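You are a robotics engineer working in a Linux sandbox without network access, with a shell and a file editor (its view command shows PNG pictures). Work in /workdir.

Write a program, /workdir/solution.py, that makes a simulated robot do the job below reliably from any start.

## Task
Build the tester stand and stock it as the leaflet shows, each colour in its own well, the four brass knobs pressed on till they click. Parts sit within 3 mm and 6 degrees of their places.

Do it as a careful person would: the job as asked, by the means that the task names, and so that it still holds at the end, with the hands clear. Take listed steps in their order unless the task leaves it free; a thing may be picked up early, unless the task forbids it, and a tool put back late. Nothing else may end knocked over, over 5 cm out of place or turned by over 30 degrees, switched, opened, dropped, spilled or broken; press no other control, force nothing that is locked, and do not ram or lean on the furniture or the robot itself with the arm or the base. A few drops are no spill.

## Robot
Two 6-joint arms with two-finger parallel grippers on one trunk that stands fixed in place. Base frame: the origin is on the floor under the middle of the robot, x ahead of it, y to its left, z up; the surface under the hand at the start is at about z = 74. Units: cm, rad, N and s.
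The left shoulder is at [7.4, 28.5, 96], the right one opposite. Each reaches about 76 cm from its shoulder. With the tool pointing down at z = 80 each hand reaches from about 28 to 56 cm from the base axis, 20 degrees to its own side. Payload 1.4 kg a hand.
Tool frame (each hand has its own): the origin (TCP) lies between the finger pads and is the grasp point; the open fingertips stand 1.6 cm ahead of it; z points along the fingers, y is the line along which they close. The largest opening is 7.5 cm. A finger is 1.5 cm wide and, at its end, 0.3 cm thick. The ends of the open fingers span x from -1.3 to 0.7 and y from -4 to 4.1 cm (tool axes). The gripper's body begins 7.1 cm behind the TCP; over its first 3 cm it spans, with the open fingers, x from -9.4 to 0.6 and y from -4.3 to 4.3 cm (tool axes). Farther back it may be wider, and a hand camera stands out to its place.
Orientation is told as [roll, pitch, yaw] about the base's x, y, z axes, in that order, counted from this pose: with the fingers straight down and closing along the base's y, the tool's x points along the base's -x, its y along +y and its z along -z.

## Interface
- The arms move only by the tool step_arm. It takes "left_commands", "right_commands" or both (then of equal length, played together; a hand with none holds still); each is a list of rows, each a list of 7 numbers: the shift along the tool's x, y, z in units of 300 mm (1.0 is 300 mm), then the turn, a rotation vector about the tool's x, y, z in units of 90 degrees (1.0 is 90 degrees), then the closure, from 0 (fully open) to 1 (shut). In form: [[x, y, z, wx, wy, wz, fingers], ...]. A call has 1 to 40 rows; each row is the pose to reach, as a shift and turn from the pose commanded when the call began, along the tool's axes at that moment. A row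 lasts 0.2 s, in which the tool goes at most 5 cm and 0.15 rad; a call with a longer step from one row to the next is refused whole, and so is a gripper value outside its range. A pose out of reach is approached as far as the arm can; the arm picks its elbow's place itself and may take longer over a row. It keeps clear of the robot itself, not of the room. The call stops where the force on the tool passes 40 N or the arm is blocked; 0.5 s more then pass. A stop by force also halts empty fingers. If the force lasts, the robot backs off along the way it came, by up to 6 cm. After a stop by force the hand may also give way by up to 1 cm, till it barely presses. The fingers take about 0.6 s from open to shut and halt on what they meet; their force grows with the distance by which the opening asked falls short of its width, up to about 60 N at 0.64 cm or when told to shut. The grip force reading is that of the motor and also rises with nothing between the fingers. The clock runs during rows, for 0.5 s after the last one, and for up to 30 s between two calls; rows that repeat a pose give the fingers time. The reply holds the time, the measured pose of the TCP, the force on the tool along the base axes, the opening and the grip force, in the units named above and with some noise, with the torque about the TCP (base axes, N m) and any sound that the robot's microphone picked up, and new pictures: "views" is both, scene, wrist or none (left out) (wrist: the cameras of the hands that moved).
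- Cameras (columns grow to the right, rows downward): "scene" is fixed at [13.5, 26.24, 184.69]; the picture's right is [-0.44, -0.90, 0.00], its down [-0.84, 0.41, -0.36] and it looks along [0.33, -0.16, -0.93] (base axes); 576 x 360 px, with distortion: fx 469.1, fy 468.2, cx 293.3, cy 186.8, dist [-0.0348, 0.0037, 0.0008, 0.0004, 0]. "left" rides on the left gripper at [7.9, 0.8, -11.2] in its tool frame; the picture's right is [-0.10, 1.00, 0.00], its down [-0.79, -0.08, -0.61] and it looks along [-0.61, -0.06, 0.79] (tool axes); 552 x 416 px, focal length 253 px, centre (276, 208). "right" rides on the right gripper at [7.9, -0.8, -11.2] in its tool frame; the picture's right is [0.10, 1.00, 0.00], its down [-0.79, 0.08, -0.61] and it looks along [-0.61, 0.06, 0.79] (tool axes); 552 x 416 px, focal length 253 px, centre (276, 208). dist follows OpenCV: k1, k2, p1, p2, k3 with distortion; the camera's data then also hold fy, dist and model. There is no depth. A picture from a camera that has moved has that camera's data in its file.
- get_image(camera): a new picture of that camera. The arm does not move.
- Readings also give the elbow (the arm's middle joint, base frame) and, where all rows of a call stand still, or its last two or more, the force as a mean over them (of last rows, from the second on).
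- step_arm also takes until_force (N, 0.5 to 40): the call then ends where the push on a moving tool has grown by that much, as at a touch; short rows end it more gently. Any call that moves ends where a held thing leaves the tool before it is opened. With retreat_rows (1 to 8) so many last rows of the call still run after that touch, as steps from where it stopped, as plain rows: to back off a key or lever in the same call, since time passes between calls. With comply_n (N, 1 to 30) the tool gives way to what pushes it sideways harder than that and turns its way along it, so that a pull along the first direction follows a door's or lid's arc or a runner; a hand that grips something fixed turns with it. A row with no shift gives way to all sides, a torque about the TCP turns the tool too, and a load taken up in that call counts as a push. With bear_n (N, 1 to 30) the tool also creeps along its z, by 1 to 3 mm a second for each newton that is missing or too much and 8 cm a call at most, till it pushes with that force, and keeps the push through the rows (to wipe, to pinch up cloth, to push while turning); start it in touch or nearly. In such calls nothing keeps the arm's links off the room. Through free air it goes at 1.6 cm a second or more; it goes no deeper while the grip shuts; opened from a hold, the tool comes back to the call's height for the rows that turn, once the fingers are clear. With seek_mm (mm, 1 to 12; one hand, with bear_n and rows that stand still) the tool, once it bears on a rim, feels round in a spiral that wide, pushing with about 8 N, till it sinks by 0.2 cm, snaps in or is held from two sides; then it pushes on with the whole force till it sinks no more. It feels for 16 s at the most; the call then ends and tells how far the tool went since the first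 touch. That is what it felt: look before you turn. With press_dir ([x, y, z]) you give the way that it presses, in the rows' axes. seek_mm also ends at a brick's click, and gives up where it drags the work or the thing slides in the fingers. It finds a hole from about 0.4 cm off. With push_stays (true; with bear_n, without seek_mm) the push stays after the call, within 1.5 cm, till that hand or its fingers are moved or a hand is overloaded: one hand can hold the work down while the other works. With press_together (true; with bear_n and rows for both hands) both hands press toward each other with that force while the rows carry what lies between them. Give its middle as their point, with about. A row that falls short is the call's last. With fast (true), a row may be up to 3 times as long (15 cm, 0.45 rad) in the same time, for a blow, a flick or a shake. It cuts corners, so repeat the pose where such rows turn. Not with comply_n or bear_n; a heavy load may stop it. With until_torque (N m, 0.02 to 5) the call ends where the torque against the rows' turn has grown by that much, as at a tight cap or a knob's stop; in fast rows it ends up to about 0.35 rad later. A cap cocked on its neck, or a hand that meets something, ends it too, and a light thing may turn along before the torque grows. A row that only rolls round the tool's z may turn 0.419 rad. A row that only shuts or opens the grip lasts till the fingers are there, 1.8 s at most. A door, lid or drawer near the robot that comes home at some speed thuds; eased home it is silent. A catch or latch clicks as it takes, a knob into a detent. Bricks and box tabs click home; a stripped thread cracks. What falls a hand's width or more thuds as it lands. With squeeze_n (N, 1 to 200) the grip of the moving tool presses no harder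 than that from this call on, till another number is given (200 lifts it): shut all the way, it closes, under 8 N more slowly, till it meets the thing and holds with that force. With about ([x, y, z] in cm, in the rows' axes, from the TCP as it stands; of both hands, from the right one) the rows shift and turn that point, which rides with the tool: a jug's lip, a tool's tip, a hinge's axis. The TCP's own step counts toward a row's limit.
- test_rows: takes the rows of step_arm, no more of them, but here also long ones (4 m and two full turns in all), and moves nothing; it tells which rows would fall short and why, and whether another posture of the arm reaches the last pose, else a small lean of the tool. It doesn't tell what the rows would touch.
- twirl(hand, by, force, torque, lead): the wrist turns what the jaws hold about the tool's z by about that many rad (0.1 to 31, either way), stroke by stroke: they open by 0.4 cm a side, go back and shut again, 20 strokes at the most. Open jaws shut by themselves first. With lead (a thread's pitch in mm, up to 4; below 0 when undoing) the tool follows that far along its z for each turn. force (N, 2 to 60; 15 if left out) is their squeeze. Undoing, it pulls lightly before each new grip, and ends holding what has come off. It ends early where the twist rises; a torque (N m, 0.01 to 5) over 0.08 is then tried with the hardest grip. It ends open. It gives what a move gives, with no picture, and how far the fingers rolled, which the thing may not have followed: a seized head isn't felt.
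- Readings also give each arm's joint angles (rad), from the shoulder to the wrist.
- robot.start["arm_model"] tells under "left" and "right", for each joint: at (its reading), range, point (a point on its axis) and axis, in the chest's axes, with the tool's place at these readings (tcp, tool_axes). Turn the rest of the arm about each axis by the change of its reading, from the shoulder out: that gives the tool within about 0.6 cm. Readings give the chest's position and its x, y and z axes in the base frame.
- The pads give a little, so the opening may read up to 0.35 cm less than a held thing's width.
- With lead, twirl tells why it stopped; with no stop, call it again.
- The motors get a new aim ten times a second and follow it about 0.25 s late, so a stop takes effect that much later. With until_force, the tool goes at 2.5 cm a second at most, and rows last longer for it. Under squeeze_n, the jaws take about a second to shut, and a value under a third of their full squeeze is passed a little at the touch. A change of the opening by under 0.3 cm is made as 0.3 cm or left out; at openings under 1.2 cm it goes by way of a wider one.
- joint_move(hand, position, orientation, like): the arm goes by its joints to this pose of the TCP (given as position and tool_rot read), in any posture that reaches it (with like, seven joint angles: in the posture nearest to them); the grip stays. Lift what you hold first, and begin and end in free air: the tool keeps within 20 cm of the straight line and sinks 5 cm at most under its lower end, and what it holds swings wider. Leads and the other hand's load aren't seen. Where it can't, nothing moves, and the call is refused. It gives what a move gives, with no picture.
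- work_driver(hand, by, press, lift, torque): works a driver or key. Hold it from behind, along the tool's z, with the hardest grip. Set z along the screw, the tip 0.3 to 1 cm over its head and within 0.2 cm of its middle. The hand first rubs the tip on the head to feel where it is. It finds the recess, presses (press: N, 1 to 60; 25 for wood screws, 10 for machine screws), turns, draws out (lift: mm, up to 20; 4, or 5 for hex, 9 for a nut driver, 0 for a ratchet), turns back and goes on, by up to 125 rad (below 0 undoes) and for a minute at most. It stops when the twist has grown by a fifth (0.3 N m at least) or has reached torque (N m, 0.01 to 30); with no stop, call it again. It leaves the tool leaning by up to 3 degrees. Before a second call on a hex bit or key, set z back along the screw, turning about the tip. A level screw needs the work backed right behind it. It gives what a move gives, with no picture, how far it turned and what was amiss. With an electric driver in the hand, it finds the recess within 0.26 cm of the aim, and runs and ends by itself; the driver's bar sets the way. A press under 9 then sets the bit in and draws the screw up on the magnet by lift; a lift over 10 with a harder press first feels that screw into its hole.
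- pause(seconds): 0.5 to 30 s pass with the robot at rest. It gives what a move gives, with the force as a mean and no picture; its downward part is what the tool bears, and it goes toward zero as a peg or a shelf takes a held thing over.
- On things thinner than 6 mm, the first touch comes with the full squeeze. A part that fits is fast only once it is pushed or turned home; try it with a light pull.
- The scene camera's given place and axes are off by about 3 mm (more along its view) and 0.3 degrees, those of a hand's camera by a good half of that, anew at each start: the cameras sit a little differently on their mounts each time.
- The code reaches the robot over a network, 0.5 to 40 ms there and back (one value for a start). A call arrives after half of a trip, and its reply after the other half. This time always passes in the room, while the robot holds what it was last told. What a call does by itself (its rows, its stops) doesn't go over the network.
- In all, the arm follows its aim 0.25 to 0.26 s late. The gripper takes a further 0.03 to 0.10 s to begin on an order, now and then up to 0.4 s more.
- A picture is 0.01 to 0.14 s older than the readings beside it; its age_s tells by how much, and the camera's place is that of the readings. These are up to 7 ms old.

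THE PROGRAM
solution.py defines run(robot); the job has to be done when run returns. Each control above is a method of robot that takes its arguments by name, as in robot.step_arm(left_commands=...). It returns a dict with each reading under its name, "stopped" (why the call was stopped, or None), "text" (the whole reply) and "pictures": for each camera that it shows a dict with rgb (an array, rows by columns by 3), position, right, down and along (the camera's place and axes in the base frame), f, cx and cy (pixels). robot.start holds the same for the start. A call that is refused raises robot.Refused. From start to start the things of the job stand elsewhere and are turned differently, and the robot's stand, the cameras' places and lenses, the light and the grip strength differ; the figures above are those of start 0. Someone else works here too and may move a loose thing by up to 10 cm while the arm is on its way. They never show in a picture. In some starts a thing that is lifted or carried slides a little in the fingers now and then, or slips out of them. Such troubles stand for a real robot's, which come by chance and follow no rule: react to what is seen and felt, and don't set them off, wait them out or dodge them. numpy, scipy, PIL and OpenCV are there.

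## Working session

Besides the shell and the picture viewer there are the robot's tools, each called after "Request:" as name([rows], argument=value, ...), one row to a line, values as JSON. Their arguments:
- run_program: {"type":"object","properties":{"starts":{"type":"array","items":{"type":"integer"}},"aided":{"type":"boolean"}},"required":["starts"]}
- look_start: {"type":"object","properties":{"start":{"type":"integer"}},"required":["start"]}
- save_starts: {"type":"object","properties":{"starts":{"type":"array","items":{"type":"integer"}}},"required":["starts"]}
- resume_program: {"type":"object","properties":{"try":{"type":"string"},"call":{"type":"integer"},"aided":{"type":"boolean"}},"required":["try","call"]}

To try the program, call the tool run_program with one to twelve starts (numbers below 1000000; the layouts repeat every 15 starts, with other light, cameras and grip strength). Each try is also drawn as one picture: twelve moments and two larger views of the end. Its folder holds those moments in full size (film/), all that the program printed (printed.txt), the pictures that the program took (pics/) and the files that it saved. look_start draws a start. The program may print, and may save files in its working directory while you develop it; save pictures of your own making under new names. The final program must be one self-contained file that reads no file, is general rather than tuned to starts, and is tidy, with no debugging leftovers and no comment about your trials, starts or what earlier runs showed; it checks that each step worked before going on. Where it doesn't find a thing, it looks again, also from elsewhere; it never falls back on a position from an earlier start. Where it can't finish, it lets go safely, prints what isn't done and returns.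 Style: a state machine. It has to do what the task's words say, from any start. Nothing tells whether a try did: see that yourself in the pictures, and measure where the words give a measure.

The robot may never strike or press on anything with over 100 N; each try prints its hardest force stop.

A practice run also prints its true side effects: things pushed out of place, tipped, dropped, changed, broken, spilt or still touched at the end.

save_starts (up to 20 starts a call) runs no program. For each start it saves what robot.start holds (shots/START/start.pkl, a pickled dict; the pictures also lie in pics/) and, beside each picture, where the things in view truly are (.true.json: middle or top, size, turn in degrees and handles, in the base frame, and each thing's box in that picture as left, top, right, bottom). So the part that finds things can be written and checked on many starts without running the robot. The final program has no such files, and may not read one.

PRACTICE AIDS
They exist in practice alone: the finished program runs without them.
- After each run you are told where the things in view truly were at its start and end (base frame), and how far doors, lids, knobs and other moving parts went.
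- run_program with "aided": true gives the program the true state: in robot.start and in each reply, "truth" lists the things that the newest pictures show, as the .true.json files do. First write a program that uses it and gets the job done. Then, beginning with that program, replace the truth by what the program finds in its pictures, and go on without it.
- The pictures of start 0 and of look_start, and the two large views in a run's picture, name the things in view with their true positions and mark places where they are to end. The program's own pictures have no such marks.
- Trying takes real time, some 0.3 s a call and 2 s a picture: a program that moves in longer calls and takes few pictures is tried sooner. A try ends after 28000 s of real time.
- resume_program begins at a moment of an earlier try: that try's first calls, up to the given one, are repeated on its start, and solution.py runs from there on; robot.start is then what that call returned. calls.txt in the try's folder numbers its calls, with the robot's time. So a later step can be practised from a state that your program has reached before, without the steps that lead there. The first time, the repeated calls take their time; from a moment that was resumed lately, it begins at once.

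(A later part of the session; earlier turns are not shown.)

Request:
run_program(starts=[16,19,21,23,30,31,32,33,35,37,39,40], aided=true)

```text
start 16: the program ran to its end; ended at 1779 s after 896 calls; force stops 0; side effects: none; picture: runs/031_start16/film.png
truly, at the start (base frame, cm): tester stand base middle [49.9, -9.6, 75.2], turned -90.0 degrees; stepped side panel middle [62.5, 21.3, 80.2], turned -102.0 degrees; stepped side panel middle [61.4, 15.9, 80.2], turned -102.0 degrees; plain shelf middle [33.6, 26.1, 74.7], turned -63.0 degrees; slotted shelf middle [49.3, 24.5, 74.7], turned -86.0 degrees; name board middle [63.1, 31.6, 80.6], turned -102.0 degrees; pink tester middle [47.2, -36.9, 78.1], turned 98.0 degrees; purple tester middle [36.3, -21.9, 78.1], turned -87.0 degrees; red tester middle [49.5, -45.6, 78.1], turned 176.0 degrees; green tester middle [32.5, -34.5, 78.1], turned 31.0 degrees; orange tester middle [34.0, -28.7, 78.1], turned 46.0 degrees; blue tester middle [27.1, -23.9, 78.1], turned -60.0 degrees; blotter holder middle [61.9, -33.2, 78.8], turned -100.0 degrees; blotter holder middle [61.2, -37.6, 78.8], turned -100.0 degrees; blotter holder middle [60.4, -42.0, 78.8], turned -100.0 degrees; blotter holder middle [59.6, -46.5, 78.8], turned -100.0 degrees
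truly, at the end (base frame, cm): tester stand base middle [47.8, -9.3, 75.2], turned -79.0 degrees; stepped side panel middle [48.3, 3.6, 80.4], turned -79.0 degrees; stepped side panel middle [53.2, -21.0, 80.4], turned -79.0 degrees; plain shelf middle [47.9, -9.3, 80.1], turned -79.0 degrees; slotted shelf middle [53.4, -8.1, 84.5], turned -78.0 degrees; name board middle [55.3, -7.8, 90.3], turned -78.0 degrees; pink tester middle [46.5, -2.4, 84.0], turned 114.0 degrees; purple tester middle [33.3, -22.3, 75.5], turned -71.0 degrees; red tester middle [49.2, -16.1, 84.0], turned -144.0 degrees; green tester middle [51.3, -1.4, 88.4], turned -3.0 degrees; orange tester middle [52.7, -8.3, 88.4], turned 106.0 degrees; blue tester middle [54.1, -15.1, 88.4], turned 31.0 degrees; blotter holder middle [43.3, -20.3, 79.4], turned -79.0 degrees; blotter holder middle [42.5, -16.4, 79.4], turned -79.0 degrees; blotter holder middle [41.7, -12.5, 79.4], turned -79.0 degrees; blotter holder middle [41.0, -8.6, 79.4], turned -79.0 degrees
Giving up: the purple tester isn't to be seen.
Not done: the purple tester.

start 19: the program ran to its end; ended at 1349 s after 696 calls; force stops 0; side effects: none; picture: runs/031_start19/film.png
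truly, at the start (base frame, cm): tester stand base middle [48.7, -2.8, 75.2], turned -83.0 degrees; stepped side panel middle [70.9, 24.3, 80.2], turned -71.0 degrees; stepped side panel middle [72.8, 19.1, 80.2], turned -71.0 degrees; plain shelf middle [39.9, 32.1, 74.7], turned -99.0 degrees; slotted shelf middle [51.3, 30.6, 74.7], turned -94.0 degrees; name board middle [66.1, 33.5, 80.6], turned -71.0 degrees; pink tester middle [34.8, -23.6, 78.1], turned 103.0 degrees; purple tester middle [39.9, -24.8, 78.1], turned -84.0 degrees; red tester middle [49.3, -32.7, 78.1], turned 173.0 degrees; green tester middle [31.2, -35.2, 78.1], turned -4.0 degrees; orange tester middle [51.5, -27.0, 78.1], turned 51.0 degrees; blue tester middle [37.8, -31.7, 78.1], turned -13.0 degrees; blotter holder middle [62.0, -27.1, 78.8], turned -86.0 degrees; blotter holder middle [62.3, -31.6, 78.8], turned -86.0 degrees; blotter holder middle [62.6, -36.1, 78.8], turned -86.0 degrees; blotter holder middle [62.9, -40.6, 78.8], turned -86.0 degrees
truly, at the end (base frame, cm): tester stand base middle [45.6, -3.2, 75.2], turned -69.0 degrees; stepped side panel middle [43.9, 9.6, 80.4], turned -69.0 degrees; stepped side panel middle [53.0, -13.7, 80.4], turned -69.0 degrees; plain shelf middle [45.7, -3.1, 80.1], turned -69.0 degrees; slotted shelf middle [50.9, -1.0, 84.5], turned -69.0 degrees; name board middle [52.7, -0.4, 90.3], turned -69.0 degrees; pink tester middle [43.1, 3.4, 84.0], turned 143.0 degrees; purple tester middle [45.6, -3.1, 84.0], turned -58.0 degrees; red tester middle [48.1, -9.6, 84.0], turned -160.0 degrees; green tester middle [47.6, 5.2, 88.4], turned 104.0 degrees; orange tester middle [50.3, -1.3, 88.4], turned 74.0 degrees; blue tester middle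 [52.8, -7.8, 88.4], turned 31.0 degrees; blotter holder middle [43.1, -14.9, 79.4], turned -69.0 degrees; blotter holder middle [41.6, -11.1, 79.4], turned -69.0 degrees; blotter holder middle [40.2, -7.4, 79.4], turned -68.0 degrees; blotter holder middle [38.7, -3.7, 79.4], turned -68.0 degrees
The stand is built and stocked.

start 21: the program ran to its end; ended at 1732 s after 852 calls; force stops 1, the hardest at 40 N; side effects: none; picture: runs/031_start21/film.png
truly, at the start (base frame, cm): tester stand base middle [45.4, -2.8, 75.2], turned -91.0 degrees; stepped side panel middle [64.0, 20.0, 80.2], turned -91.0 degrees; stepped side panel middle [63.9, 14.5, 80.2], turned -91.0 degrees; plain shelf middle [35.9, 31.2, 74.7], turned -100.0 degrees; slotted shelf middle [51.8, 34.0, 74.7], turned -87.0 degrees; name board middle [62.6, 30.3, 80.6], turned -91.0 degrees; pink tester middle [47.0, -29.7, 78.1], turned 108.0 degrees; purple tester middle [33.3, -22.3, 78.1], turned -101.0 degrees; red tester middle [45.7, -38.5, 78.1], turned 172.0 degrees; green tester middle [33.6, -38.2, 78.1], turned -11.0 degrees; orange tester middle [40.7, -24.4, 78.1], turned 84.0 degrees; blue tester middle [40.0, -30.4, 78.1], turned -36.0 degrees; blotter holder middle [58.2, -26.8, 78.8], turned -79.0 degrees; blotter holder middle [59.0, -31.3, 78.8], turned -79.0 degrees; blotter holder middle [59.9, -35.7, 78.8], turned -79.0 degrees; blotter holder middle [60.8, -40.1, 78.8], turned -79.0 degrees
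truly, at the end (base frame, cm): tester stand base middle [45.6, -3.1, 75.2], turned -98.0 degrees; stepped side panel middle [50.2, 8.9, 80.4], turned -98.0 degrees; stepped side panel middle [46.9, -15.9, 80.4], turned -98.0 degrees; plain shelf middle [45.7, -3.1, 80.1], turned -97.0 degrees; slotted shelf middle [51.3, -3.8, 84.5], turned -97.0 degrees; name board middle [53.1, -4.1, 90.3], turned -97.0 degrees; pink tester middle [46.6, 3.7, 84.0], turned 137.0 degrees; purple tester middle [45.7, -3.2, 84.0], turned -107.0 degrees; red tester middle [44.7, -10.1, 84.0], turned -178.0 degrees; green tester middle [51.5, 3.2, 88.4], turned 73.0 degrees; orange tester middle [50.6, -3.7, 88.4], turned 56.0 degrees; blue tester middle [49.7, -10.7, 88.4], turned -36.0 degrees; blotter holder middle [37.7, -12.1, 79.4], turned -98.0 degrees; blotter holder middle [38.2, -8.2, 79.4], turned -98.0 degrees; blotter holder middle [38.8, -4.2, 79.4], turned -98.0 degrees; blotter holder middle [39.3, -0.3, 79.4], turned -98.0 degrees
The stand is built and stocked.

start 23: the program ran to its end; ended at 1453 s after 728 calls; force stops 0; side effects: none; picture: runs/031_start23/film.png
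truly, at the start (base frame, cm): tester stand base middle [47.0, -8.1, 75.2], turned -87.0 degrees; stepped side panel middle [65.0, 20.3, 80.2], turned -77.0 degrees; stepped side panel middle [66.3, 14.9, 80.2], turned -77.0 degrees; plain shelf middle [34.5, 26.2, 74.7], turned -99.0 degrees; slotted shelf middle [48.3, 27.9, 74.7], turned -91.0 degrees; name board middle [61.3, 30.0, 80.6], turned -77.0 degrees; pink tester middle [48.9, -35.4, 78.1], turned 99.0 degrees; purple tester middle [32.1, -23.4, 78.1], turned -58.0 degrees; red tester middle [48.7, -41.5, 78.1], turned -162.0 degrees; green tester middle [28.0, -32.1, 78.1], turned 39.0 degrees; orange tester middle [41.7, -28.1, 78.1], turned 82.0 degrees; blue tester middle [39.5, -35.4, 78.1], turned -34.0 degrees; blotter holder middle [62.3, -29.3, 78.8], turned -85.0 degrees; blotter holder middle [62.6, -33.8, 78.8], turned -85.0 degrees; blotter holder middle [63.0, -38.2, 78.8], turned -85.0 degrees; blotter holder middle [63.4, -42.7, 78.8], turned -85.0 degrees
truly, at the end (base frame, cm): tester stand base middle [47.0, -8.1, 75.2], turned -87.0 degrees; stepped side panel middle [49.3, 4.6, 80.4], turned -87.0 degrees; stepped side panel middle [50.7, -20.4, 80.4], turned -87.0 degrees; plain shelf middle [47.1, -8.1, 80.1], turned -87.0 degrees; slotted shelf middle [52.7, -7.8, 84.5], turned -86.0 degrees; name board middle [54.6, -7.7, 90.3], turned -86.0 degrees; pink tester middle [46.6, -1.2, 84.0], turned 107.0 degrees; purple tester middle [47.0, -8.2, 84.0], turned -9.0 degrees; red tester middle [47.4, -15.1, 84.0], turned -134.0 degrees; green tester middle [51.6, -0.9, 88.4], turned 98.0 degrees; orange tester middle [52.0, -7.9, 88.4], turned 80.0 degrees; blue tester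 middle [52.5, -14.8, 88.4], turned -36.0 degrees; blotter holder middle [41.0, -18.4, 79.4], turned -87.0 degrees; blotter holder middle [40.7, -14.5, 79.4], turned -88.0 degrees; blotter holder middle [40.5, -10.5, 79.4], turned -86.0 degrees; blotter holder middle [40.3, -6.5, 79.4], turned -87.0 degrees
The stand is built and stocked.

start 30: the program ran to its end; ended at 1452 s after 720 calls; force stops 0; side effects: none; picture: runs/031_start30/film.png
truly, at the start (base frame, cm): tester stand base middle [49.2, 1.0, 75.2], turned -96.0 degrees; stepped side panel middle [67.6, 29.9, 80.2], turned -75.0 degrees; stepped side panel middle [69.1, 24.6, 80.2], turned -75.0 degrees; plain shelf middle [32.0, 34.4, 74.7], turned -88.0 degrees; slotted shelf middle [52.0, 38.5, 74.7], turned -90.0 degrees; name board middle [63.4, 39.4, 80.6], turned -75.0 degrees; pink tester middle [46.4, -25.6, 78.1], turned 110.0 degrees; purple tester middle [37.1, -19.7, 78.1], turned -57.0 degrees; red tester middle [45.3, -32.1, 78.1], turned 172.0 degrees; green tester middle [37.8, -32.4, 78.1], turned 36.0 degrees; orange tester middle [48.3, -19.7, 78.1], turned 53.0 degrees; blue tester middle [36.7, -25.5, 78.1], turned -30.0 degrees; blotter holder middle [58.7, -21.5, 78.8], turned -91.0 degrees; blotter holder middle [58.6, -26.0, 78.8], turned -91.0 degrees; blotter holder middle [58.6, -30.5, 78.8], turned -91.0 degrees; blotter holder middle [58.5, -35.0, 78.8], turned -91.0 degrees
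truly, at the end (base frame, cm): tester stand base middle [46.4, 2.7, 75.2], turned -93.0 degrees; stepped side panel middle [50.2, 15.0, 80.4], turned -93.0 degrees; stepped side panel middle [48.7, -10.0, 80.4], turned -93.0 degrees; plain shelf middle [46.5, 2.7, 80.1], turned -93.0 degrees; slotted shelf middle [52.1, 2.4, 84.5], turned -93.0 degrees; name board middle [54.0, 2.2, 90.3], turned -93.0 degrees; pink tester middle [46.9, 9.6, 84.0], turned 138.0 degrees; purple tester middle [46.5, 2.7, 84.0], turned -52.0 degrees; red tester middle [46.1, -4.3, 84.0], turned -180.0 degrees; green tester middle [51.8, 9.5, 88.4], turned 0.0 degrees; orange tester middle [51.3, 2.4, 88.4], turned 44.0 degrees; blue tester middle [50.9, -4.6, 88.4], turned -74.0 degrees; blotter holder middle [39.2, -6.9, 79.4], turned -93.0 degrees; blotter holder middle [39.5, -2.9, 79.4], turned -94.0 degrees; blotter holder middle [39.7, 1.0, 79.4], turned -92.0 degrees; blotter holder middle [40.0, 5.0, 79.4], turned -92.0 degrees
The stand is built and stocked.

start 31: the program ran to its end; ended at 1568 s after 811 calls; force stops 0; side effects: none; picture: runs/031_start31/film.png
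truly, at the start (base frame, cm): tester stand base middle [49.9, -9.6, 75.2], turned -90.0 degrees; stepped side panel middle [62.5, 21.3, 80.2], turned -102.0 degrees; stepped side panel middle [61.4, 15.9, 80.2], turned -102.0 degrees; plain shelf middle [33.6, 26.1, 74.7], turned -63.0 degrees; slotted shelf middle [49.3, 24.5, 74.7], turned -86.0 degrees; name board middle [63.1, 31.6, 80.6], turned -102.0 degrees; pink tester middle [47.2, -36.9, 78.1], turned 98.0 degrees; purple tester middle [36.3, -21.9, 78.1], turned -87.0 degrees; red tester middle [49.5, -45.6, 78.1], turned 176.0 degrees; green tester middle [32.5, -34.5, 78.1], turned 31.0 degrees; orange tester middle [34.0, -28.7, 78.1], turned 46.0 degrees; blue tester middle [27.1, -23.9, 78.1], turned -60.0 degrees; blotter holder middle [61.9, -33.2, 78.8], turned -100.0 degrees; blotter holder middle [61.2, -37.6, 78.8], turned -100.0 degrees; blotter holder middle [60.4, -42.0, 78.8], turned -100.0 degrees; blotter holder middle [59.6, -46.5, 78.8], turned -100.0 degrees
truly, at the end (base frame, cm): tester stand base middle [47.7, -9.1, 75.2], turned -78.0 degrees; stepped side panel middle [48.1, 3.7, 80.4], turned -78.0 degrees; stepped side panel middle [53.2, -20.7, 80.4], turned -78.0 degrees; plain shelf middle [47.7, -9.1, 80.1], turned -78.0 degrees; slotted shelf middle [53.3, -8.0, 84.5], turned -79.0 degrees; name board middle [55.1, -7.6, 90.3], turned -79.0 degrees; pink tester middle [46.3, -2.3, 84.0], turned 117.0 degrees; purple tester middle [47.7, -9.1, 84.0], turned -82.0 degrees; red tester middle [49.1, -16.0, 84.0], turned -143.0 degrees; green tester middle [51.2, -1.2, 88.4], turned 123.0 degrees; orange tester middle [52.6, -8.1, 88.4], turned 123.0 degrees; blue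 tester middle [53.9, -14.9, 88.4], turned -141.0 degrees; blotter holder middle [43.3, -20.2, 79.4], turned -78.0 degrees; blotter holder middle [42.5, -16.3, 79.4], turned -79.0 degrees; blotter holder middle [41.7, -12.4, 79.4], turned -79.0 degrees; blotter holder middle [40.8, -8.5, 79.4], turned -79.0 degrees
The stand is built and stocked.

start 32: the program ran to its end; ended at 1384 s after 699 calls; force stops 0; side effects: none; picture: runs/031_start32/film.png
truly, at the start (base frame, cm): tester stand base middle [46.2, 0.9, 75.2], turned -83.0 degrees; stepped side panel middle [63.9, 29.4, 80.2], turned -79.0 degrees; stepped side panel middle [65.0, 24.0, 80.2], turned -79.0 degrees; plain shelf middle [28.4, 34.0, 74.7], turned -118.0 degrees; slotted shelf middle [49.0, 36.6, 74.7], turned -90.0 degrees; name board middle [60.5, 39.2, 80.6], turned -79.0 degrees; pink tester middle [48.1, -25.4, 78.1], turned 112.0 degrees; purple tester middle [33.4, -20.3, 78.1], turned -86.0 degrees; red tester middle [51.2, -36.9, 78.1], turned -168.0 degrees; green tester middle [29.4, -32.5, 78.1], turned -13.0 degrees; orange tester middle [48.1, -19.2, 78.1], turned 75.0 degrees; blue tester middle [41.6, -22.1, 78.1], turned -40.0 degrees; blotter holder middle [61.4, -21.6, 78.8], turned -87.0 degrees; blotter holder middle [61.6, -26.1, 78.8], turned -87.0 degrees; blotter holder middle [61.9, -30.6, 78.8], turned -87.0 degrees; blotter holder middle [62.2, -35.1, 78.8], turned -87.0 degrees
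truly, at the end (base frame, cm): tester stand base middle [46.2, 0.9, 75.2], turned -83.0 degrees; stepped side panel middle [47.8, 13.7, 80.4], turned -83.0 degrees; stepped side panel middle [50.7, -11.2, 80.4], turned -83.0 degrees; plain shelf middle [46.4, 0.9, 80.1], turned -83.0 degrees; slotted shelf middle [51.9, 1.6, 84.5], turned -83.0 degrees; name board middle [53.7, 1.9, 90.3], turned -83.0 degrees; pink tester middle [45.5, 7.8, 84.0], turned 151.0 degrees; purple tester middle [46.3, 0.9, 84.0], turned -118.0 degrees; red tester middle [47.2, -6.1, 84.0], turned -148.0 degrees; green tester middle [50.4, 8.5, 88.4], turned 42.0 degrees; orange tester middle [51.1, 1.5, 88.4], turned 69.0 degrees; blue tester middle [52.0, -5.4, 88.4], turned -40.0 degrees; blotter holder middle [40.8, -9.8, 79.4], turned -84.0 degrees; blotter holder middle [40.4, -5.8, 79.4], turned -83.0 degrees; blotter holder middle [39.9, -1.9, 79.4], turned -84.0 degrees; blotter holder middle [39.4, 2.1, 79.4], turned -80.0 degrees
The stand is built and stocked.

start 33: the program ran to its end; ended at 1593 s after 797 calls; force stops 0; side effects: none; picture: runs/031_start33/film.png
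truly, at the start (base frame, cm): tester stand base middle [50.6, -7.6, 75.2], turned -92.0 degrees; stepped side panel middle [67.1, 17.4, 80.2], turned -80.0 degrees; stepped side panel middle [68.1, 12.0, 80.2], turned -80.0 degrees; plain shelf middle [34.5, 25.5, 74.7], turned -117.0 degrees; slotted shelf middle [50.6, 27.0, 74.7], turned -80.0 degrees; name board middle [63.9, 27.3, 80.6], turned -80.0 degrees; pink tester middle [48.7, -35.1, 78.1], turned 96.0 degrees; purple tester middle [34.3, -22.8, 78.1], turned -94.0 degrees; red tester middle [46.3, -42.0, 78.1], turned 165.0 degrees; green tester middle [28.6, -36.4, 78.1], turned -14.0 degrees; orange tester middle [45.6, -27.8, 78.1], turned 64.0 degrees; blue tester middle [42.9, -35.8, 78.1], turned -68.0 degrees; blotter holder middle [58.9, -32.3, 78.8], turned -88.0 degrees; blotter holder middle [59.0, -36.8, 78.8], turned -88.0 degrees; blotter holder middle [59.2, -41.3, 78.8], turned -88.0 degrees; blotter holder middle [59.3, -45.8, 78.8], turned -88.0 degrees
truly, at the end (base frame, cm): tester stand base middle [49.3, -7.9, 75.2], turned -87.0 degrees; stepped side panel middle [51.6, 4.8, 80.4], turned -87.0 degrees; stepped side panel middle [53.1, -20.2, 80.4], turned -87.0 degrees; plain shelf middle [49.4, -7.9, 80.1], turned -87.0 degrees; slotted shelf middle [55.1, -7.6, 84.5], turned -87.0 degrees; name board middle [57.0, -7.5, 90.3], turned -87.0 degrees; pink tester middle [49.0, -0.9, 84.0], turned 137.0 degrees; purple tester middle [49.4, -7.9, 84.0], turned -98.0 degrees; red tester middle [49.8, -14.9, 84.0], turned -163.0 degrees; green tester middle [53.9, -0.6, 88.4], turned -69.0 degrees; orange tester middle [54.3, -7.6, 88.4], turned 64.0 degrees; blue tester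 middle [54.8, -14.6, 88.4], turned -52.0 degrees; blotter holder middle [43.3, -18.3, 79.4], turned -86.0 degrees; blotter holder middle [43.1, -14.3, 79.4], turned -85.0 degrees; blotter holder middle [42.9, -10.3, 79.4], turned -87.0 degrees; blotter holder middle [42.6, -6.3, 79.4], turned -88.0 degrees
The stand is built and stocked.

start 35: the program ran to its end; ended at 1411 s after 712 calls; force stops 0; side effects: none; picture: runs/031_start35/film.png
truly, at the start (base frame, cm): tester stand base middle [52.6, -3.5, 75.2], turned -86.0 degrees; stepped side panel middle [68.7, 24.1, 80.2], turned -67.0 degrees; stepped side panel middle [70.9, 19.0, 80.2], turned -67.0 degrees; plain shelf middle [31.6, 19.2, 74.7], turned -93.0 degrees; slotted shelf middle [49.1, 28.6, 74.7], turned -89.0 degrees; name board middle [63.3, 32.9, 80.6], turned -67.0 degrees; pink tester middle [46.8, -30.1, 78.1], turned 127.0 degrees; purple tester middle [31.4, -20.6, 78.1], turned -100.0 degrees; red tester middle [47.6, -38.5, 78.1], turned 154.0 degrees; green tester middle [37.2, -24.4, 78.1], turned 22.0 degrees; orange tester middle [46.7, -24.3, 78.1], turned 66.0 degrees; blue tester middle [31.9, -31.6, 78.1], turned -19.0 degrees; blotter holder middle [62.6, -25.7, 78.8], turned -110.0 degrees; blotter holder middle [61.0, -29.9, 78.8], turned -110.0 degrees; blotter holder middle [59.5, -34.1, 78.8], turned -110.0 degrees; blotter holder middle [58.0, -38.3, 78.8], turned -110.0 degrees
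truly, at the end (base frame, cm): tester stand base middle [50.2, -4.3, 75.2], turned -78.0 degrees; stepped side panel middle [50.5, 8.5, 80.4], turned -78.0 degrees; stepped side panel middle [55.9, -15.9, 80.4], turned -78.0 degrees; plain shelf middle [50.3, -4.3, 80.1], turned -78.0 degrees; slotted shelf middle [55.8, -3.2, 84.5], turned -78.0 degrees; name board middle [57.7, -2.8, 90.3], turned -78.0 degrees; pink tester middle [48.8, 2.6, 84.0], turned 162.0 degrees; purple tester middle [50.4, -4.3, 84.0], turned -68.0 degrees; red tester middle [51.8, -11.1, 84.0], turned -174.0 degrees; green tester middle [53.7, 3.6, 88.4], turned 72.0 degrees; orange tester middle [55.1, -3.3, 88.4], turned 82.0 degrees; blue tester middle [56.6, -10.2, 88.4], turned 70.0 degrees; blotter holder middle [45.9, -15.5, 79.4], turned -76.0 degrees; blotter holder middle [45.1, -11.6, 79.4], turned -79.0 degrees; blotter holder middle [44.2, -7.7, 79.4], turned -75.0 degrees; blotter holder middle [43.3, -3.8, 79.4], turned -77.0 degrees
The stand is built and stocked.

start 37: the program ran to its end; ended at 1412 s after 712 calls; force stops 0; side effects: none; picture: runs/031_start37/film.png
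truly, at the start (base frame, cm): tester stand base middle [46.2, 0.6, 75.2], turned -95.0 degrees; stepped side panel middle [68.5, 28.6, 80.2], turned -93.0 degrees; stepped side panel middle [68.2, 23.1, 80.2], turned -93.0 degrees; plain shelf middle [36.3, 38.0, 74.7], turned -113.0 degrees; slotted shelf middle [54.2, 37.6, 74.7], turned -100.0 degrees; name board middle [67.5, 39.0, 80.6], turned -93.0 degrees; pink tester middle [47.4, -25.8, 78.1], turned 106.0 degrees; purple tester middle [34.4, -20.6, 78.1], turned -75.0 degrees; red tester middle [47.8, -31.9, 78.1], turned 162.0 degrees; green tester middle [29.2, -29.1, 78.1], turned 6.0 degrees; orange tester middle [43.6, -19.4, 78.1], turned 89.0 degrees; blue tester middle [41.7, -30.2, 78.1], turned -40.0 degrees; blotter holder middle [58.5, -20.5, 78.8], turned -81.0 degrees; blotter holder middle [59.2, -24.9, 78.8], turned -81.0 degrees; blotter holder middle [59.9, -29.4, 78.8], turned -81.0 degrees; blotter holder middle [60.6, -33.8, 78.8], turned -81.0 degrees
truly, at the end (base frame, cm): tester stand base middle [41.3, 1.4, 75.2], turned -91.0 degrees; stepped side panel middle [44.7, 13.9, 80.4], turned -91.0 degrees; stepped side panel middle [44.1, -11.2, 80.4], turned -91.0 degrees; plain shelf middle [41.4, 1.4, 80.1], turned -91.0 degrees; slotted shelf middle [47.0, 1.3, 84.5], turned -91.0 degrees; name board middle [48.9, 1.2, 90.3], turned -91.0 degrees; pink tester middle [41.5, 8.4, 84.0], turned 144.0 degrees; purple tester middle [41.4, 1.4, 84.0], turned -88.0 degrees; red tester middle [41.2, -5.6, 84.0], turned 175.0 degrees; green tester middle [46.5, 8.3, 88.4], turned 56.0 degrees; orange tester middle [46.3, 1.3, 88.4], turned 80.0 degrees; blue tester middle [46.2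, -5.7, 88.4], turned -35.0 degrees; blotter holder middle [34.5, -8.4, 79.4], turned -89.0 degrees; blotter holder middle [34.6, -4.5, 79.4], turned -90.0 degrees; blotter holder middle [34.7, -0.5, 79.4], turned -91.0 degrees; blotter holder middle [34.8, 3.5, 79.4], turned -91.0 degrees
The stand is built and stocked.

start 39: the program ran to its end; ended at 1437 s after 720 calls; force stops 0; side effects: none; picture: runs/031_start39/film.png
truly, at the start (base frame, cm): tester stand base middle [45.5, -4.2, 75.2], turned -93.0 degrees; stepped side panel middle [65.5, 22.8, 80.2], turned -89.0 degrees; stepped side panel middle [65.7, 17.3, 80.2], turned -89.0 degrees; plain shelf middle [34.5, 32.1, 74.7], turned -110.0 degrees; slotted shelf middle [51.6, 28.2, 74.7], turned -80.0 degrees; name board middle [63.8, 33.1, 80.6], turned -89.0 degrees; pink tester middle [46.8, -30.0, 78.1], turned 112.0 degrees; purple tester middle [35.2, -24.7, 78.1], turned -90.0 degrees; red tester middle [47.8, -37.7, 78.1], turned 161.0 degrees; green tester middle [40.7, -36.6, 78.1], turned 7.0 degrees; orange tester middle [47.6, -23.9, 78.1], turned 50.0 degrees; blue tester middle [29.3, -19.4, 78.1], turned -74.0 degrees; blotter holder middle [61.6, -28.5, 78.8], turned -102.0 degrees; blotter holder middle [60.6, -32.9, 78.8], turned -102.0 degrees; blotter holder middle [59.7, -37.4, 78.8], turned -102.0 degrees; blotter holder middle [58.8, -41.8, 78.8], turned -102.0 degrees
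truly, at the end (base frame, cm): tester stand base middle [45.5, -4.2, 75.2], turned -93.0 degrees; stepped side panel middle [49.3, 8.1, 80.4], turned -93.0 degrees; stepped side panel middle [47.8, -16.8, 80.4], turned -94.0 degrees; plain shelf middle [45.6, -4.2, 80.1], turned -93.0 degrees; slotted shelf middle [51.2, -4.5, 84.5], turned -93.0 degrees; name board middle [53.1, -4.7, 90.3], turned -93.0 degrees; pink tester middle [46.0, 2.7, 84.0], turned 140.0 degrees; purple tester middle [45.5, -4.3, 84.0], turned -91.0 degrees; red tester middle [45.1, -11.2, 84.0], turned -179.0 degrees; green tester middle [50.9, 2.5, 88.4], turned 58.0 degrees; orange tester middle [50.5, -4.4, 88.4], turned 46.0 degrees; blue tester middle [50.1, -11.5, 88.4], turned -22.0 degrees; blotter holder middle [38.3, -13.8, 79.4], turned -93.0 degrees; blotter holder middle [38.6, -9.8, 79.4], turned -94.0 degrees; blotter holder middle [38.8, -5.8, 79.4], turned -91.0 degrees; blotter holder middle [39.0, -1.8, 79.4], turned -92.0 degrees
The stand is built and stocked.

start 40: the program ran to its end; ended at 1358 s after 680 calls; force stops 0; side effects: none; picture: runs/031_start40/film.png
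truly, at the start (base frame, cm): tester stand base middle [47.6, -3.8, 75.2], turned -96.0 degrees; stepped side panel middle [72.5, 19.9, 80.2], turned -88.0 degrees; stepped side panel middle [72.6, 14.4, 80.2], turned -88.0 degrees; plain shelf middle [37.0, 30.0, 74.7], turned -72.0 degrees; slotted shelf middle [55.8, 31.8, 74.7], turned -98.0 degrees; name board middle [70.6, 30.1, 80.6], turned -88.0 degrees; pink tester middle [47.8, -31.6, 78.1], turned 116.0 degrees; purple tester middle [31.0, -20.9, 78.1], turned -73.0 degrees; red tester middle [34.0, -38.6, 78.1], turned 168.0 degrees; green tester middle [31.6, -32.3, 78.1], turned -2.0 degrees; orange tester middle [43.8, -23.8, 78.1], turned 37.0 degrees; blue tester middle [41.0, -33.9, 78.1], turned -35.0 degrees; blotter holder middle [59.6, -24.1, 78.8], turned -84.0 degrees; blotter holder middle [60.1, -28.6, 78.8], turned -84.0 degrees; blotter holder middle [60.6, -33.1, 78.8], turned -84.0 degrees; blotter holder middle [61.1, -37.5, 78.8], turned -84.0 degrees
truly, at the end (base frame, cm): tester stand base middle [45.2, -4.5, 75.2], turned -85.0 degrees; stepped side panel middle [47.1, 8.3, 80.4], turned -85.0 degrees; stepped side panel middle [49.4, -16.6, 80.4], turned -85.0 degrees; plain shelf middle [45.4, -4.5, 80.1], turned -85.0 degrees; slotted shelf middle [50.9, -3.9, 84.5], turned -85.0 degrees; name board middle [52.8, -3.8, 90.3], turned -85.0 degrees; pink tester middle [44.7, 2.5, 84.0], turned 154.0 degrees; purple tester middle [45.4, -4.5, 84.0], turned -50.0 degrees; red tester middle [46.0, -11.5, 84.0], turned -133.0 degrees; green tester middle [49.6, 3.0, 88.4], turned 96.0 degrees; orange tester middle [50.2, -4.0, 88.4], turned 43.0 degrees; blue tester middle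 [50.8, -11.0, 88.4], turned -22.0 degrees; blotter holder middle [39.6, -15.1, 79.4], turned -85.0 degrees; blotter holder middle [39.2, -11.1, 79.4], turned -84.0 degrees; blotter holder middle [38.8, -7.1, 79.4], turned -86.0 degrees; blotter holder middle [38.5, -3.1, 79.4], turned -85.0 degrees
The stand is built and stocked.
```

```bash
cd /workdir; python3 dev/B.py 031 | sed 's/ | /\n/g' | awk '/^031/{printf "\n%s: ",$1} /!|<|shove|end/{printf "%s | ", $0}' | cut -c1-1100; echo; python3 dev/fin.py 031 | cut -c1-90
```

```text
031_start16: c148 slotted l0.1/10 shove base [-20.2 14.7 0. -0. 0. 14. ] | c317 name bo l0.7/43 shove rack [-0. 0. -0. 0. 0. 38.] | c367 green t l0.7/43 shove rack [-14.1 -23.5 0. -0. 0. -38.9] | c472 pink te r0.0/20 !c483 right arm held thing left tool | c530 purple  r0.0/20 !c540 right arm held thing left tool | c564 purple  r0.2/20 !c566 purple tester isn't to be seen | c572 purple  r0.2/20 !c574 purple tester isn't to be seen | c580 purple  r0.1/20 !c582 purple tester isn't to be seen | c588 purple  r0.0/20 !c593 purple tester isn't to be seen | c602 purple  r0.0/20 !c607 purple tester isn't to be seen | c616 purple  r0.1/20 !c622 fingers didn't close on purple tester | c633 purple  r0.1/20 !c635 purple tester isn't to be seen | c641 purple  r0.1/20 !c643 purple tester isn't to be seen | c649 purple  r0.0/20 !c654 purple tester isn't to be seen | c663 purple  r0.0/20 !c669 fingers didn't close on purple tester | c678 purple  r0.0/20 !c683 purple tester isn't to be seen | c692 purple  r0.1/20 !c697 GIVEUP  | c697 red tes r0.0/20.~~~ !c720 red tester didn't go in. | c868  == end c8
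031_start19: c144 slotted l0.2/10 shove base [-37.7 4.4 0. -0. 0. 14. ] | c322 name bo l2.2/52 shove rack [-36. 12.2 0. 0. -0. 14. ] | c376 green t l2.3/52 shove rack [ 23.4 -35.1 -0. 0. -0. -16.7] | c687  == end c696 t1349 | 
031_start21: c57 side pa l1.0/35.~~~~~ !c87 side panel didn't go in..~ | c309 name bo l3.9/13 shove rack [-20. -0.2 0. 0. 0. 14. ] !c315 left arm force on tool passed its limit at 40 N | c328 name bo l5.3/13 shove rack [-20.6 14.1 0. 0. 0. 24. ] !c342 rack isn't to be seen | c353 name bo l0.2/28 shove rack [-35. 38. 0. 0. 0. 14.] !c379 fingers didn't close on rack | c390 name bo l0.1/15 shove base [-19.7 -15.4 0. -0. 0. -14. ] | c411 name bo l3.7/49 shove rack [-52.9 51.5 0. 0. 0. 6. ] | c529 blue te r0.2/30..~~~~ !c555 blue tester didn't go in. | c670 blotter r0.1/25.~~~ !c695 blotter holder didn't go in.~ | c833  == end c852 t1732 | 
031_start23: c85 side pa l2.3/50 !c98 left arm fell short. | c214 knob r0.0/20.~~ !c240 knob didn't go in. | c321 name bo l1.1/49 shove rack [ 0. 0. -0. 0. -0. 14.] | c426 blue te r0.2/30...~~~ !c453 blue tester didn't go in... | c710  == end c728 t1453 | 
031_start30: c114 slotted l0.0/15 shove base [-39.3 11.1 0. 0. 0. 0. ] | c133 slotted l2.3/20 !c135 slotted shelf has been moved | c308 name bo l6.0/31 shove rack [-19.3 5.2 0. 0. -0. 14. ] | c328 name bo l4.2/65 !c330 no room to grasp name board | c712  == end c720 t1452 | 
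031_start31: c141 slotted l0.1/10 shove base [-20.3 14.6 0. -0. 0. 14. ] | c328 name bo l0.7/43 shove rack [-0. 0. -0. 0. 0. 38.] | c384 green t l0.7/43 shove rack [-10. -18.7 0. -0. -0. -37.8] | c441 orange  r0.6/35.~~~~ !c468 orange tester didn't go in..~~~ !c489 orange tester didn't go in. | c792  == end c811 t1568 | 
031_start32: c85 plain s l0.4/5 shove plain shelf [17.7 9.3 -0. -0. 0. 24. ] | c206 knob r0.0/20.~~~ !c233 knob didn't go in. | c319 name bo l1.0/34 shove rack [-16.7 18.6 -0. 0. -0. 24. ] | c682  == end c699 t1384 | 
031_start33: c151 slotted l0.1/10 shove base [-20. -0.7 0. 0. 0. 6. ] | c327 name bo l5.1/46 shove rack [-17.1 18.2 0. 0. 0. 14. ] | c457 orange  r0.3/35..~~~ !c482 orange tester didn't go in. | c778  == end c797 t1593 | 
031_start35: c141 slotted l0.1/15 shove base [-38.9 -12.4 0. 0. 0. 6. ] | c312 name bo l1.0/49 shove rack [-12.4 21.7 0. 0. -0. 6. ] | c524 blotter r0.2/30.~~~ !c547 blotter holder didn't go in.~ | c675  == end c712 t1411 | 
031_start37: c107 slotted l0.0/15 shove base [-64.8 -5.4 0. -0. 0. -0. ] | c203 knob r0.0/15.~~ !c227 knob didn't go in. | c307 name bo l3.8/34 shove rack [-64.9 -2.9 -0. 0. -0. 38. ] | c364 green t l3.6/34 shove rack [ 30.6 -66.9 -0. 0. 0. -39.6] | c693  == end c712 t1412 | 
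031_start39: c295 name bo l1.8/37 shove rack [-20. 0.6 0. 0. 0. 24. ] | c661 jar r0.1/15.~~~~ !c686 jar didn't go in.~ | c711  == end c720 t1437 | 
031_start40: c129 slotted l0.6/15 shove slotted shelf [-19.8 -2.6 -0. -0. -0. 14. ] | c148 slotted l0.1/15 shove base [-19.9 -2. 0. -0. 0. 14. ] | c322 name bo l1.3/49 shove rack [-98.5 39. 0. 0. 0. 24. ] | c368 green t l1.1/49 shove rack [ 55.2 -49.5 -0. -0. 0. -16.1] | c671  == end c680 t1358 | 

start16 side p 1/0 1/0 | plain  1/0 | slotte 1/0 | name b 1/0 | holder 1/0 1/0 0/0 1/0 | j
start19 side p 1/0 2/0 | plain  1/0 | slotte 2/0 | name b 1/0 | holder 1/0 1/0 1/0 0/0 | j
start21 side p 1/0 1/0 | plain  1/0 | slotte 1/0 | name b 1/0 | holder 0/0 1/0 0/0 1/0 | j
start23 side p 1/0 1/0 | plain  1/0 | slotte 0/0 | name b 1/0 | holder 1/0 1/0 1/0 1/0 | j
start30 side p 2/0 1/0 | plain  1/0 | slotte 0/0 | name b 1/0 | holder 1/0 0/0 0/0 1/0 | j
start31 side p 1/0 0/0 | plain  2/0 | slotte 1/0 | name b 1/0 | holder 1/0 0/0 0/0 0/0 | j
start32 side p 1/0 1/0 | plain  1/0 | slotte 0/0 | name b 1/0 | holder 1/0 1/0 0/0 0/0 | j
start33 side p 1/0 2/0 | plain  1/0 | slotte 1/0 | name b 1/0 | holder 1/0 1/0 1/0 1/0 | j
start35 side p 1/0 2/0 | plain  1/0 | slotte 1/0 | name b 1/0 | holder 1/0 1/0 1/0 1/0 | j
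start37 side p 2/0 1/0 | plain  1/0 | slotte 0/0 | name b 1/0 | holder 1/0 0/0 0/0 1/0 | j
start39 side p 2/0 1/0 | plain  1/0 | slotte 0/0 | name b 1/0 | holder 1/0 0/0 1/0 1/0 | j
start40 side p 1/0 2/0 | plain  1/0 | slotte 1/0 | name b 1/0 | holder 1/0 1/0 0/0 1/0 | j
```

```bash
cd /workdir && awk '/^== c/{n=substr($2,2)+0} n>=309 && n<=432' runs/031_start21/log.txt | grep -v " app \|true \[" | sed 's/ dq\[[^]]*\]//' | cut -c1-200 | head -120
```

```text
== c309 t630 PLAN name board (12)
     error name board [ 89.8 333.5 -97.1  -0.    0.    0.2] [35.88  0.22]
     left cost 3.9 pinch [-4.  -8.8  2.1] pitch 13 cpu 0.9 shove rack [-20.   -0.2   0.    0.    0.   14. ]
== c309 t630 SHOVE name board (12)
  c310 635.3 r travel.follow n15 p[ 29.08 -29.92 100.96] w2.96 F[3.5, 0.9, 2.5] 
  c311 643.4 l travel.follow n30 p[59.01 16.94 80.91] w5.19 F[-10.4, 2.5, -0.4] 
   pic c312 l: !base 0.97/77/4.8; !rack 0.78/204/5.1 [ 8.3 -2.5 -0.3 -0.1 -0.2 -0.1]; rack 0.78/204/1.4 [ 8.4 -2.5 -0.4 -0.1 -0.2 -0. ]
  c313 646.5 l straight.follow n7 p[60.7  16.91 76.79] w5.19 F[-8.4, 2.1, 0.8] 
   pic c314 l: !base 0.58/48/0.7; !rack 0.92/153/6.4 [ 7.2 -0.8  0.1  0.1  0.1 -0.1]; rack 0.81/154/1.7 [ 8.4 -1.5 -0.9  0.3 -0.2  0.2]
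     miss 3.7 [-7.  -0.8  1.9 -0.2  0.  -0.1] h0.03
  c315 649.3 l approach n7 p[61.77 16.69 78.06] w5.16 F[-2.2, 1.0, 0.4] stopped in row 5 (left hand): the force on the tool passed its limit at 40 N (the readings are from after the stop); the command
== c315 t649 RECOVER name board (12) TROUBLE the left arm stopped in row 5 (left hand): the force on the tool passed its limit at 40 N (the readings are from after the stop); the commanded pose is now
  c316 650.1 l let_go.rest n1 p[61.44 16.83 77.16] w5.19 F[12.7, -3.8, -1.7] 
  c317 651.2 l let_go.rest n3 p[61.64 16.74 77.4 ] w5.19 F[7.7, -3.0, 0.6] 
  c318 653.4 l straight.follow n8 p[61.22 16.81 81.96] w5.19 F[-1.9, 0.5, -3.5] 
== c318 t653 SEARCH name board (12)
  c319 654.6 l sync n0 p[61.18 16.83 81.9 ] w5.19 F[-2.3, 0.1, -0.5] 
  c320 657.9 l travel.follow n13 p[58.85 25.92 88.17] w7.48 F[10.3, -1.9, 1.3] 
   pic c321 l: !rack 0.54/347/5.4 [-4.   3.7  1.5  0.2  0.2 -1.3]; rack 0.77/351/2.8 [-12.5   3.6  -0.3  -0.7  -0.4  -1.8]
  c322 660.6 r sync n0 p[ 28.94 -29.97 100.93] w2.96 F[-0.8, -0.1, -0.3] 
  c323 664.7 r travel.follow n17 p[38.91 -3.56 88.01] w7.48 F[-5.9, -5.4, -0.8] 
   pic c324 r: base 0.93/837/3.2 [-6.7  2.1  0.2 -0.1  0.1 -0. ]
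  c325 668.2 l travel.follow n8 p[55.65 30.58 93.74] w7.48 F[6.9, -1.3, 0.7] 
   pic c326 l: !easel 0.62/56/1.1; name bo 0.74/92/4.1 [-1.3  2.1  0.4 -0.3 -0.9  0.2]
  c327 672.6 r travel.follow n11 p[43.84 -3.16 97.22] w7.48 F[-9.7, -5.5, -5.3] 
   pic c328 r: slotted 0.99/318/0.5 [-0.3  0.2  0.1  0.1 -0.1  0.1]
== c328 t673 PLAN name board (12)
     error name board [ 86.1 336.7 -97.5  -0.3  -0.5  -1.1] [36.1   1.25]
     left cost 5.3 pinch [-4.  -8.8  2.1] pitch 13 cpu 0.6 shove rack [-20.6  14.1   0.    0.    0.   24. ]
== c328 t673 SHOVE name board (12)
  c329 679.1 l travel.follow n16 p[58.78 17.97 81.99] w5.25 F[9.9, -2.9, 3.0] 
   pic c330 l: base 0.97/76/3.4; !rack 0.32/219/2.1 [ 0.8 -1.7 -0.5  0.2  0.1  0.1]; rack 0.82/219/1.2 [ 6.3 -2.1 -0.4  0.1  0.   0.9]
  c331 682.4 l straight.follow n8 p[61.85 17.52 80.67] w5.25 F[-11.9, 2.6, 8.3] 
   pic c342 l: !rack 0.21/220/2.4 [ 2.9 -2.  -2.8 -0.3  0.1 -0.1]; !rack 0.84/211/5.6 [24.4 -3.9 -5.6  0.2  0.1  5.9]
== c342 t703 RECOVER name board (12) TROUBLE the rack isn't to be seen
  c343 704.2 l let_go.rest n2 p[61.97 17.5  80.68] w5.22 F[-5.9, 0.8, 2.7] 
  c344 705.4 l let_go.rest n3 p[61.97 17.5  80.85] w5.22 F[1.4, -0.9, 3.6] 
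  c345 707.3 l straight.follow n7 p[61.1  17.55 84.66] w5.25 F[9.6, -2.4, 0.3] 
== c345 t707 SEARCH name board (12)
  c346 712.4 l travel.follow n13 p[56.26 25.98 87.18] w7.51 F[5.3, -1.0, -0.7] 
   pic c347 l: !rack 0.19/326/0.5 [ 0.7 -0.5  0.1  0.  -0.1  0. ]; rack 0.84/299/4.0 [20.7 -0.7  0.1 -0.1 -0.1  6.4]
  c348 716.8 r travel.follow n11 p[38.48 -3.5  87.85] w7.48 F[6.2, 5.3, 0.2] 
   pic c349 r: base 0.92/811/0.9 [-0.9 -0.2  0.4  0.  -0.   0.2]
  c350 720.9 l travel.follow n8 p[57.13 29.87 94.16] w7.51 F[-7.1, 0.1, -0.3] 
   pic c351 l: !name bo 0.53/90/1.7 [ 0.8 -0.7 -1.   0.2 -0.   0.1]; name bo 0.69/88/0.7 [ 1.4  0.1 -0.6  0.4  1.2 -0.4]
  c352 725.1 r travel.follow n11 p[43.92 -3.13 97.44] w7.48 F[-8.4, -6.3, -3.6] 
   pic c353 r: slotted 0.99/323/0.3 [-0.1  0.1  0.   0.  -0.1  0. ]
== c353 t726 PLAN name board (12)
     error name board [108.7 331.5 -98.1  -0.    0.6   5.7] [36.24  5.75]
     left cost 0.2 pinch [-4.  -8.8  2.1] pitch 28 cpu 0.8 shove rack [-35.  38.   0.   0.   0.  14.]
== c353 t726 SHOVE name board (12)
  c354 731.0 l travel.follow n16 p[61.03 16.71 80.18] w5.16 F[-9.9, 3.1, -0.2] 
   pic c355 l: rack 0.85/206/0.7 [-0.2 -0.4  0.4  0.2 -0.1 -0. ]
  c356 733.8 l straight.follow n6 p[63.65 17.03 78.54] w5.16 F[-9.2, 2.5, 6.5] 
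   pic c367 l: !rack 0.26/172/1.7 [-0.7 -1.9  1.3 -0.  -0.2 -0.1]; rack 0.89/166/4.5 [19.8 -2.2 -3.8  0.1 -0.1  5.5]
     miss 15.9 [-9.1 -7.  22.2 -2.   2.2 -4.6] h1.47
   pic c378 l: !rack 0.24/167/2.3 [-0.4 -3.8 -1.1 -0.3  0.   0. ]; rack 0.93/163/4.4 [25.2 -5.8 -1.2  0.  -0.2  5.4]
     miss 19.5 [-21.2  -8.5  23.3  -2.5   0.9  -4.6] h1.01
  c379 777.1 l shut.rest n6 p[65.97 16.55 77.81] w0.0 F[8.3, -2.7, 2.9] 
== c379 t777 RECOVER name board (12) TROUBLE the fingers didn't close on the rack
  c380 777.9 l let_go.rest n1 p[65.93 16.78 77.76] w0.0 F[-2.2, 1.4, 2.7] 
  c381 779.1 l let_go.rest n3 p[66.41 16.33 78.12] w5.19 F[10.4, -5.8, 2.3] 
  c382 781.2 l straight.follow n8 p[65.16 16.13 81.38] w5.22 F[11.5, -2.0, -1.5] 
== c382 t781 SEARCH name board (12)
  c383 784.1 l travel.follow n10 p[61.4  25.35 85.57] w7.51 F[9.3, -2.0, -1.0] 
   pic c384 l: !rack 0.81/306/5.1 [-3.7  7.9  2.  -0.2 -0.1  0.3]; rack 0.84/307/2.1 [-3.7  8.   2.1 -0.3 -0.2  0.2]
  c385 788.8 r travel.follow n11 p[38.4  -3.43 87.87] w7.48 F[5.8, 4.5, -0.3] 
   pic c386 r: base 0.93/810/0.5 [-0.5 -0.3  0.1 -0.1 -0.   0.1]
  c387 792.6 l travel.follow n8 p[58.46 30.22 91.59] w7.51 F[8.5, -1.1, 0.5] 
   pic c388 l: name bo 0.83/107/1.8 [-0.1  1.3  1.3  0.2 -0.3 -0.2]
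  c389 796.9 r travel.follow n11 p[43.85 -3.23 97.41] w7.48 F[-9.1, -6.0, -4.3] 
   pic c390 r: slotted 0.99/323/0.3 [-0.2  0.1  0.1  0.  -0.1  0. ]
== c390 t798 PLAN name board (12)
     error name board [136.5 332.6 -97.6  -0.    0.6  16.6] [37.25 16.61]
     left cost 0.1 pinch [-6.6  13.05  2.8 ] pitch 15 cpu 0.6 shove base [-19.7 -15.4   0.   -0.    0.  -14. ]
== c390 t798 SHOVE name board (12)
  c391 802.7 r travel.follow n17 p[ 29.02 -29.97 101.04] w7.48 F[3.4, 2.4, 2.2] 
  c392 807.8 l travel.follow n21 p[38.25 10.47 81.61] w5.39 F[-0.6, 1.4, 2.3] 
   pic c393 l: base 0.83/557/3.9 [-5.6 -0.7 -2.1  0.6  0.3 -0. ]
  c394 810.9 l straight.follow n7 p[38.49 10.53 77.42] w5.39 F[-0.1, 0.7, 4.4] 
   pic c399 l: base 0.82/320/1.4 [-0.4  1.3  0.   0.1 -0.   0.3]
     miss 1.3 [-0.3  1.7 -0.1 -0.5 -0.2  0.2] h-0.01
  c400 821.5 l shut.rest n6 p[38.95 10.11 77.46] w3.89 F[-0.2, 0.7, 2.8] 
  c401 822.7 l drag n3 p[38.96 10.24 77.4 ] w3.89 F[-6.7, 1.7, 3.9] 
  c402 823.8 l drag n3 p[39.03 10.27 77.41] w3.89 F[-7.1, 1.3, 4.9] 
  c403 825.0 l drag n3 p[39.4  10.15 77.42] w3.89 F[-5.2, 2.7, 4.6] 
  c404 826.1 l drag n3 p[40.13 10.18 77.43] w3.94 F[-6.6, 2.9, 4.0] 
  c405 827.3 l drag n3 p[40.67 10.16 77.49] w3.94 F[-4.8, 3.8, 2.8] 
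  c406 828.4 l drag n3 p[40.77 10.11 77.56] w3.94 F[4.5, -1.5, 1.3] 
  c407 829.6 l drag n3 p[40.75 10.13 77.48] w3.94 F[1.9, -0.3, 6.6] 
  c408 830.5 l let_go.rest n2 p[40.76 10.26 77.5 ] w3.94 F[0.5, -0.4, 3.0] 
  c409 831.7 l let_go.rest n3 p[40.78 10.38 77.5 ] w5.42 F[1.0, -0.3, 1.4] 
  c410 833.8 l straight.follow n8 p[39.86 10.8  81.2 ] w5.42 F[0.5, 1.0, -3.4] 
   pic c411 l: base 0.84/656/3.0 [10.3  9.   0.5  0.1 -0.   6.1]
     shove left [-16.6 -11.9   0.   -0.   -0.   -7.2]
== c411 t835 PLAN name board (12)
     error name board [ 96.3 360.7 -97.6  -0.1   0.5  23.4] [38.58 23.43]
     left cost 3.7 pinch [-2.  -8.8  2.1] pitch 49 cpu 1.0 shove rack [-52.9  51.5   0.    0.    0.    6. ]
== c411 t835 SHOVE name board (12)
  c412 839.7 r travel.follow n5 p[ 29.01 -30.01 100.94] w7.48 F[-3.2, -0.2, -3.5] 
  c413 845.2 l travel.follow n17 p[ 29.49  29.74 101.37] w5.13 F[3.6, -1.6, 2.4] 
  c414 846.8 r travel.follow n5 p[ 29.07 -30.05 100.99] w7.48 F[-1.6, 1.7, -1.9] 
  c415 853.8 l travel.follow n24 p[67.84 16.85 79.62] w5.13 F[-9.1, 3.8, 2.4] 
   pic c416 l: rack 0.80/234/1.2 [-0.  -1.  -0.9  0.1 -0.3  0.1]
  c417 856.5 l straight.follow n6 p[69.56 16.7  76.3 ] w5.13 F[-9.3, 3.1, 3.8] 
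   pic c420 l: rack 0.83/147/1.5 [ 1.9 -0.2  0.7  0.  -0.2  0.1]
     miss 1.1 [-1.7  0.6  0.3 -0.3  0.7  0.5] h-0.11
  c421 863.1 l shut.rest n6 p[69.95 16.81 76.44] w4.06 F[-1.5, 0.2, 2.4] 
  c422 864.3 l drag n3 p[69.56 17.   76.45] w4.06 F[7.7, -4.2, -1.9] 
  c423 865.4 l drag n3 p[68.85 17.27 76.42] w4.06 F[10.1, -3.2, -3.2] 
  c424 866.6 l drag n3 p[67.96 17.72 76.38] w4.06 F[6.7, -3.2, -1.4] 
  c425 867.7 l drag n3 p[67.32 18.14 76.39] w4.06 F[6.3, -4.0, -2.6] 
  c426 868.9 l drag n3 p[66.68 18.88 76.41] w4.06 F[8.6, -4.5, -2.2] 
  c427 870.0 l drag n3 p[65.9  19.46 76.39] w4.06 F[6.4, -3.0, -2.5] 
  c428 871.2 l drag n3 p[65.36 19.83 76.38] w4.06 F[8.5, -4.2, -2.9] 
  c429 872.3 l drag n3 p[64.31 20.27 76.37] w4.06 F[8.1, -3.1, -2.2] 
  c430 873.5 l drag n3 p[64.24 20.29 76.22] w4.06 F[-5.4, -0.2, 2.0] 
  c431 874.6 l drag n3 p[64.22 20.34 76.24] w4.06 F[-6.0, 0.2, 2.5] 
  c432 875.4 l let_go.rest n1 p[64.32 20.33 76.36] w4.06 F[1.1, -0.9, 0.1] 
  c433 876.5 l let_go.rest n3 p[64.32 20.36 76.33] w5.16 F[0.2, -0.8, 0.2] 
```

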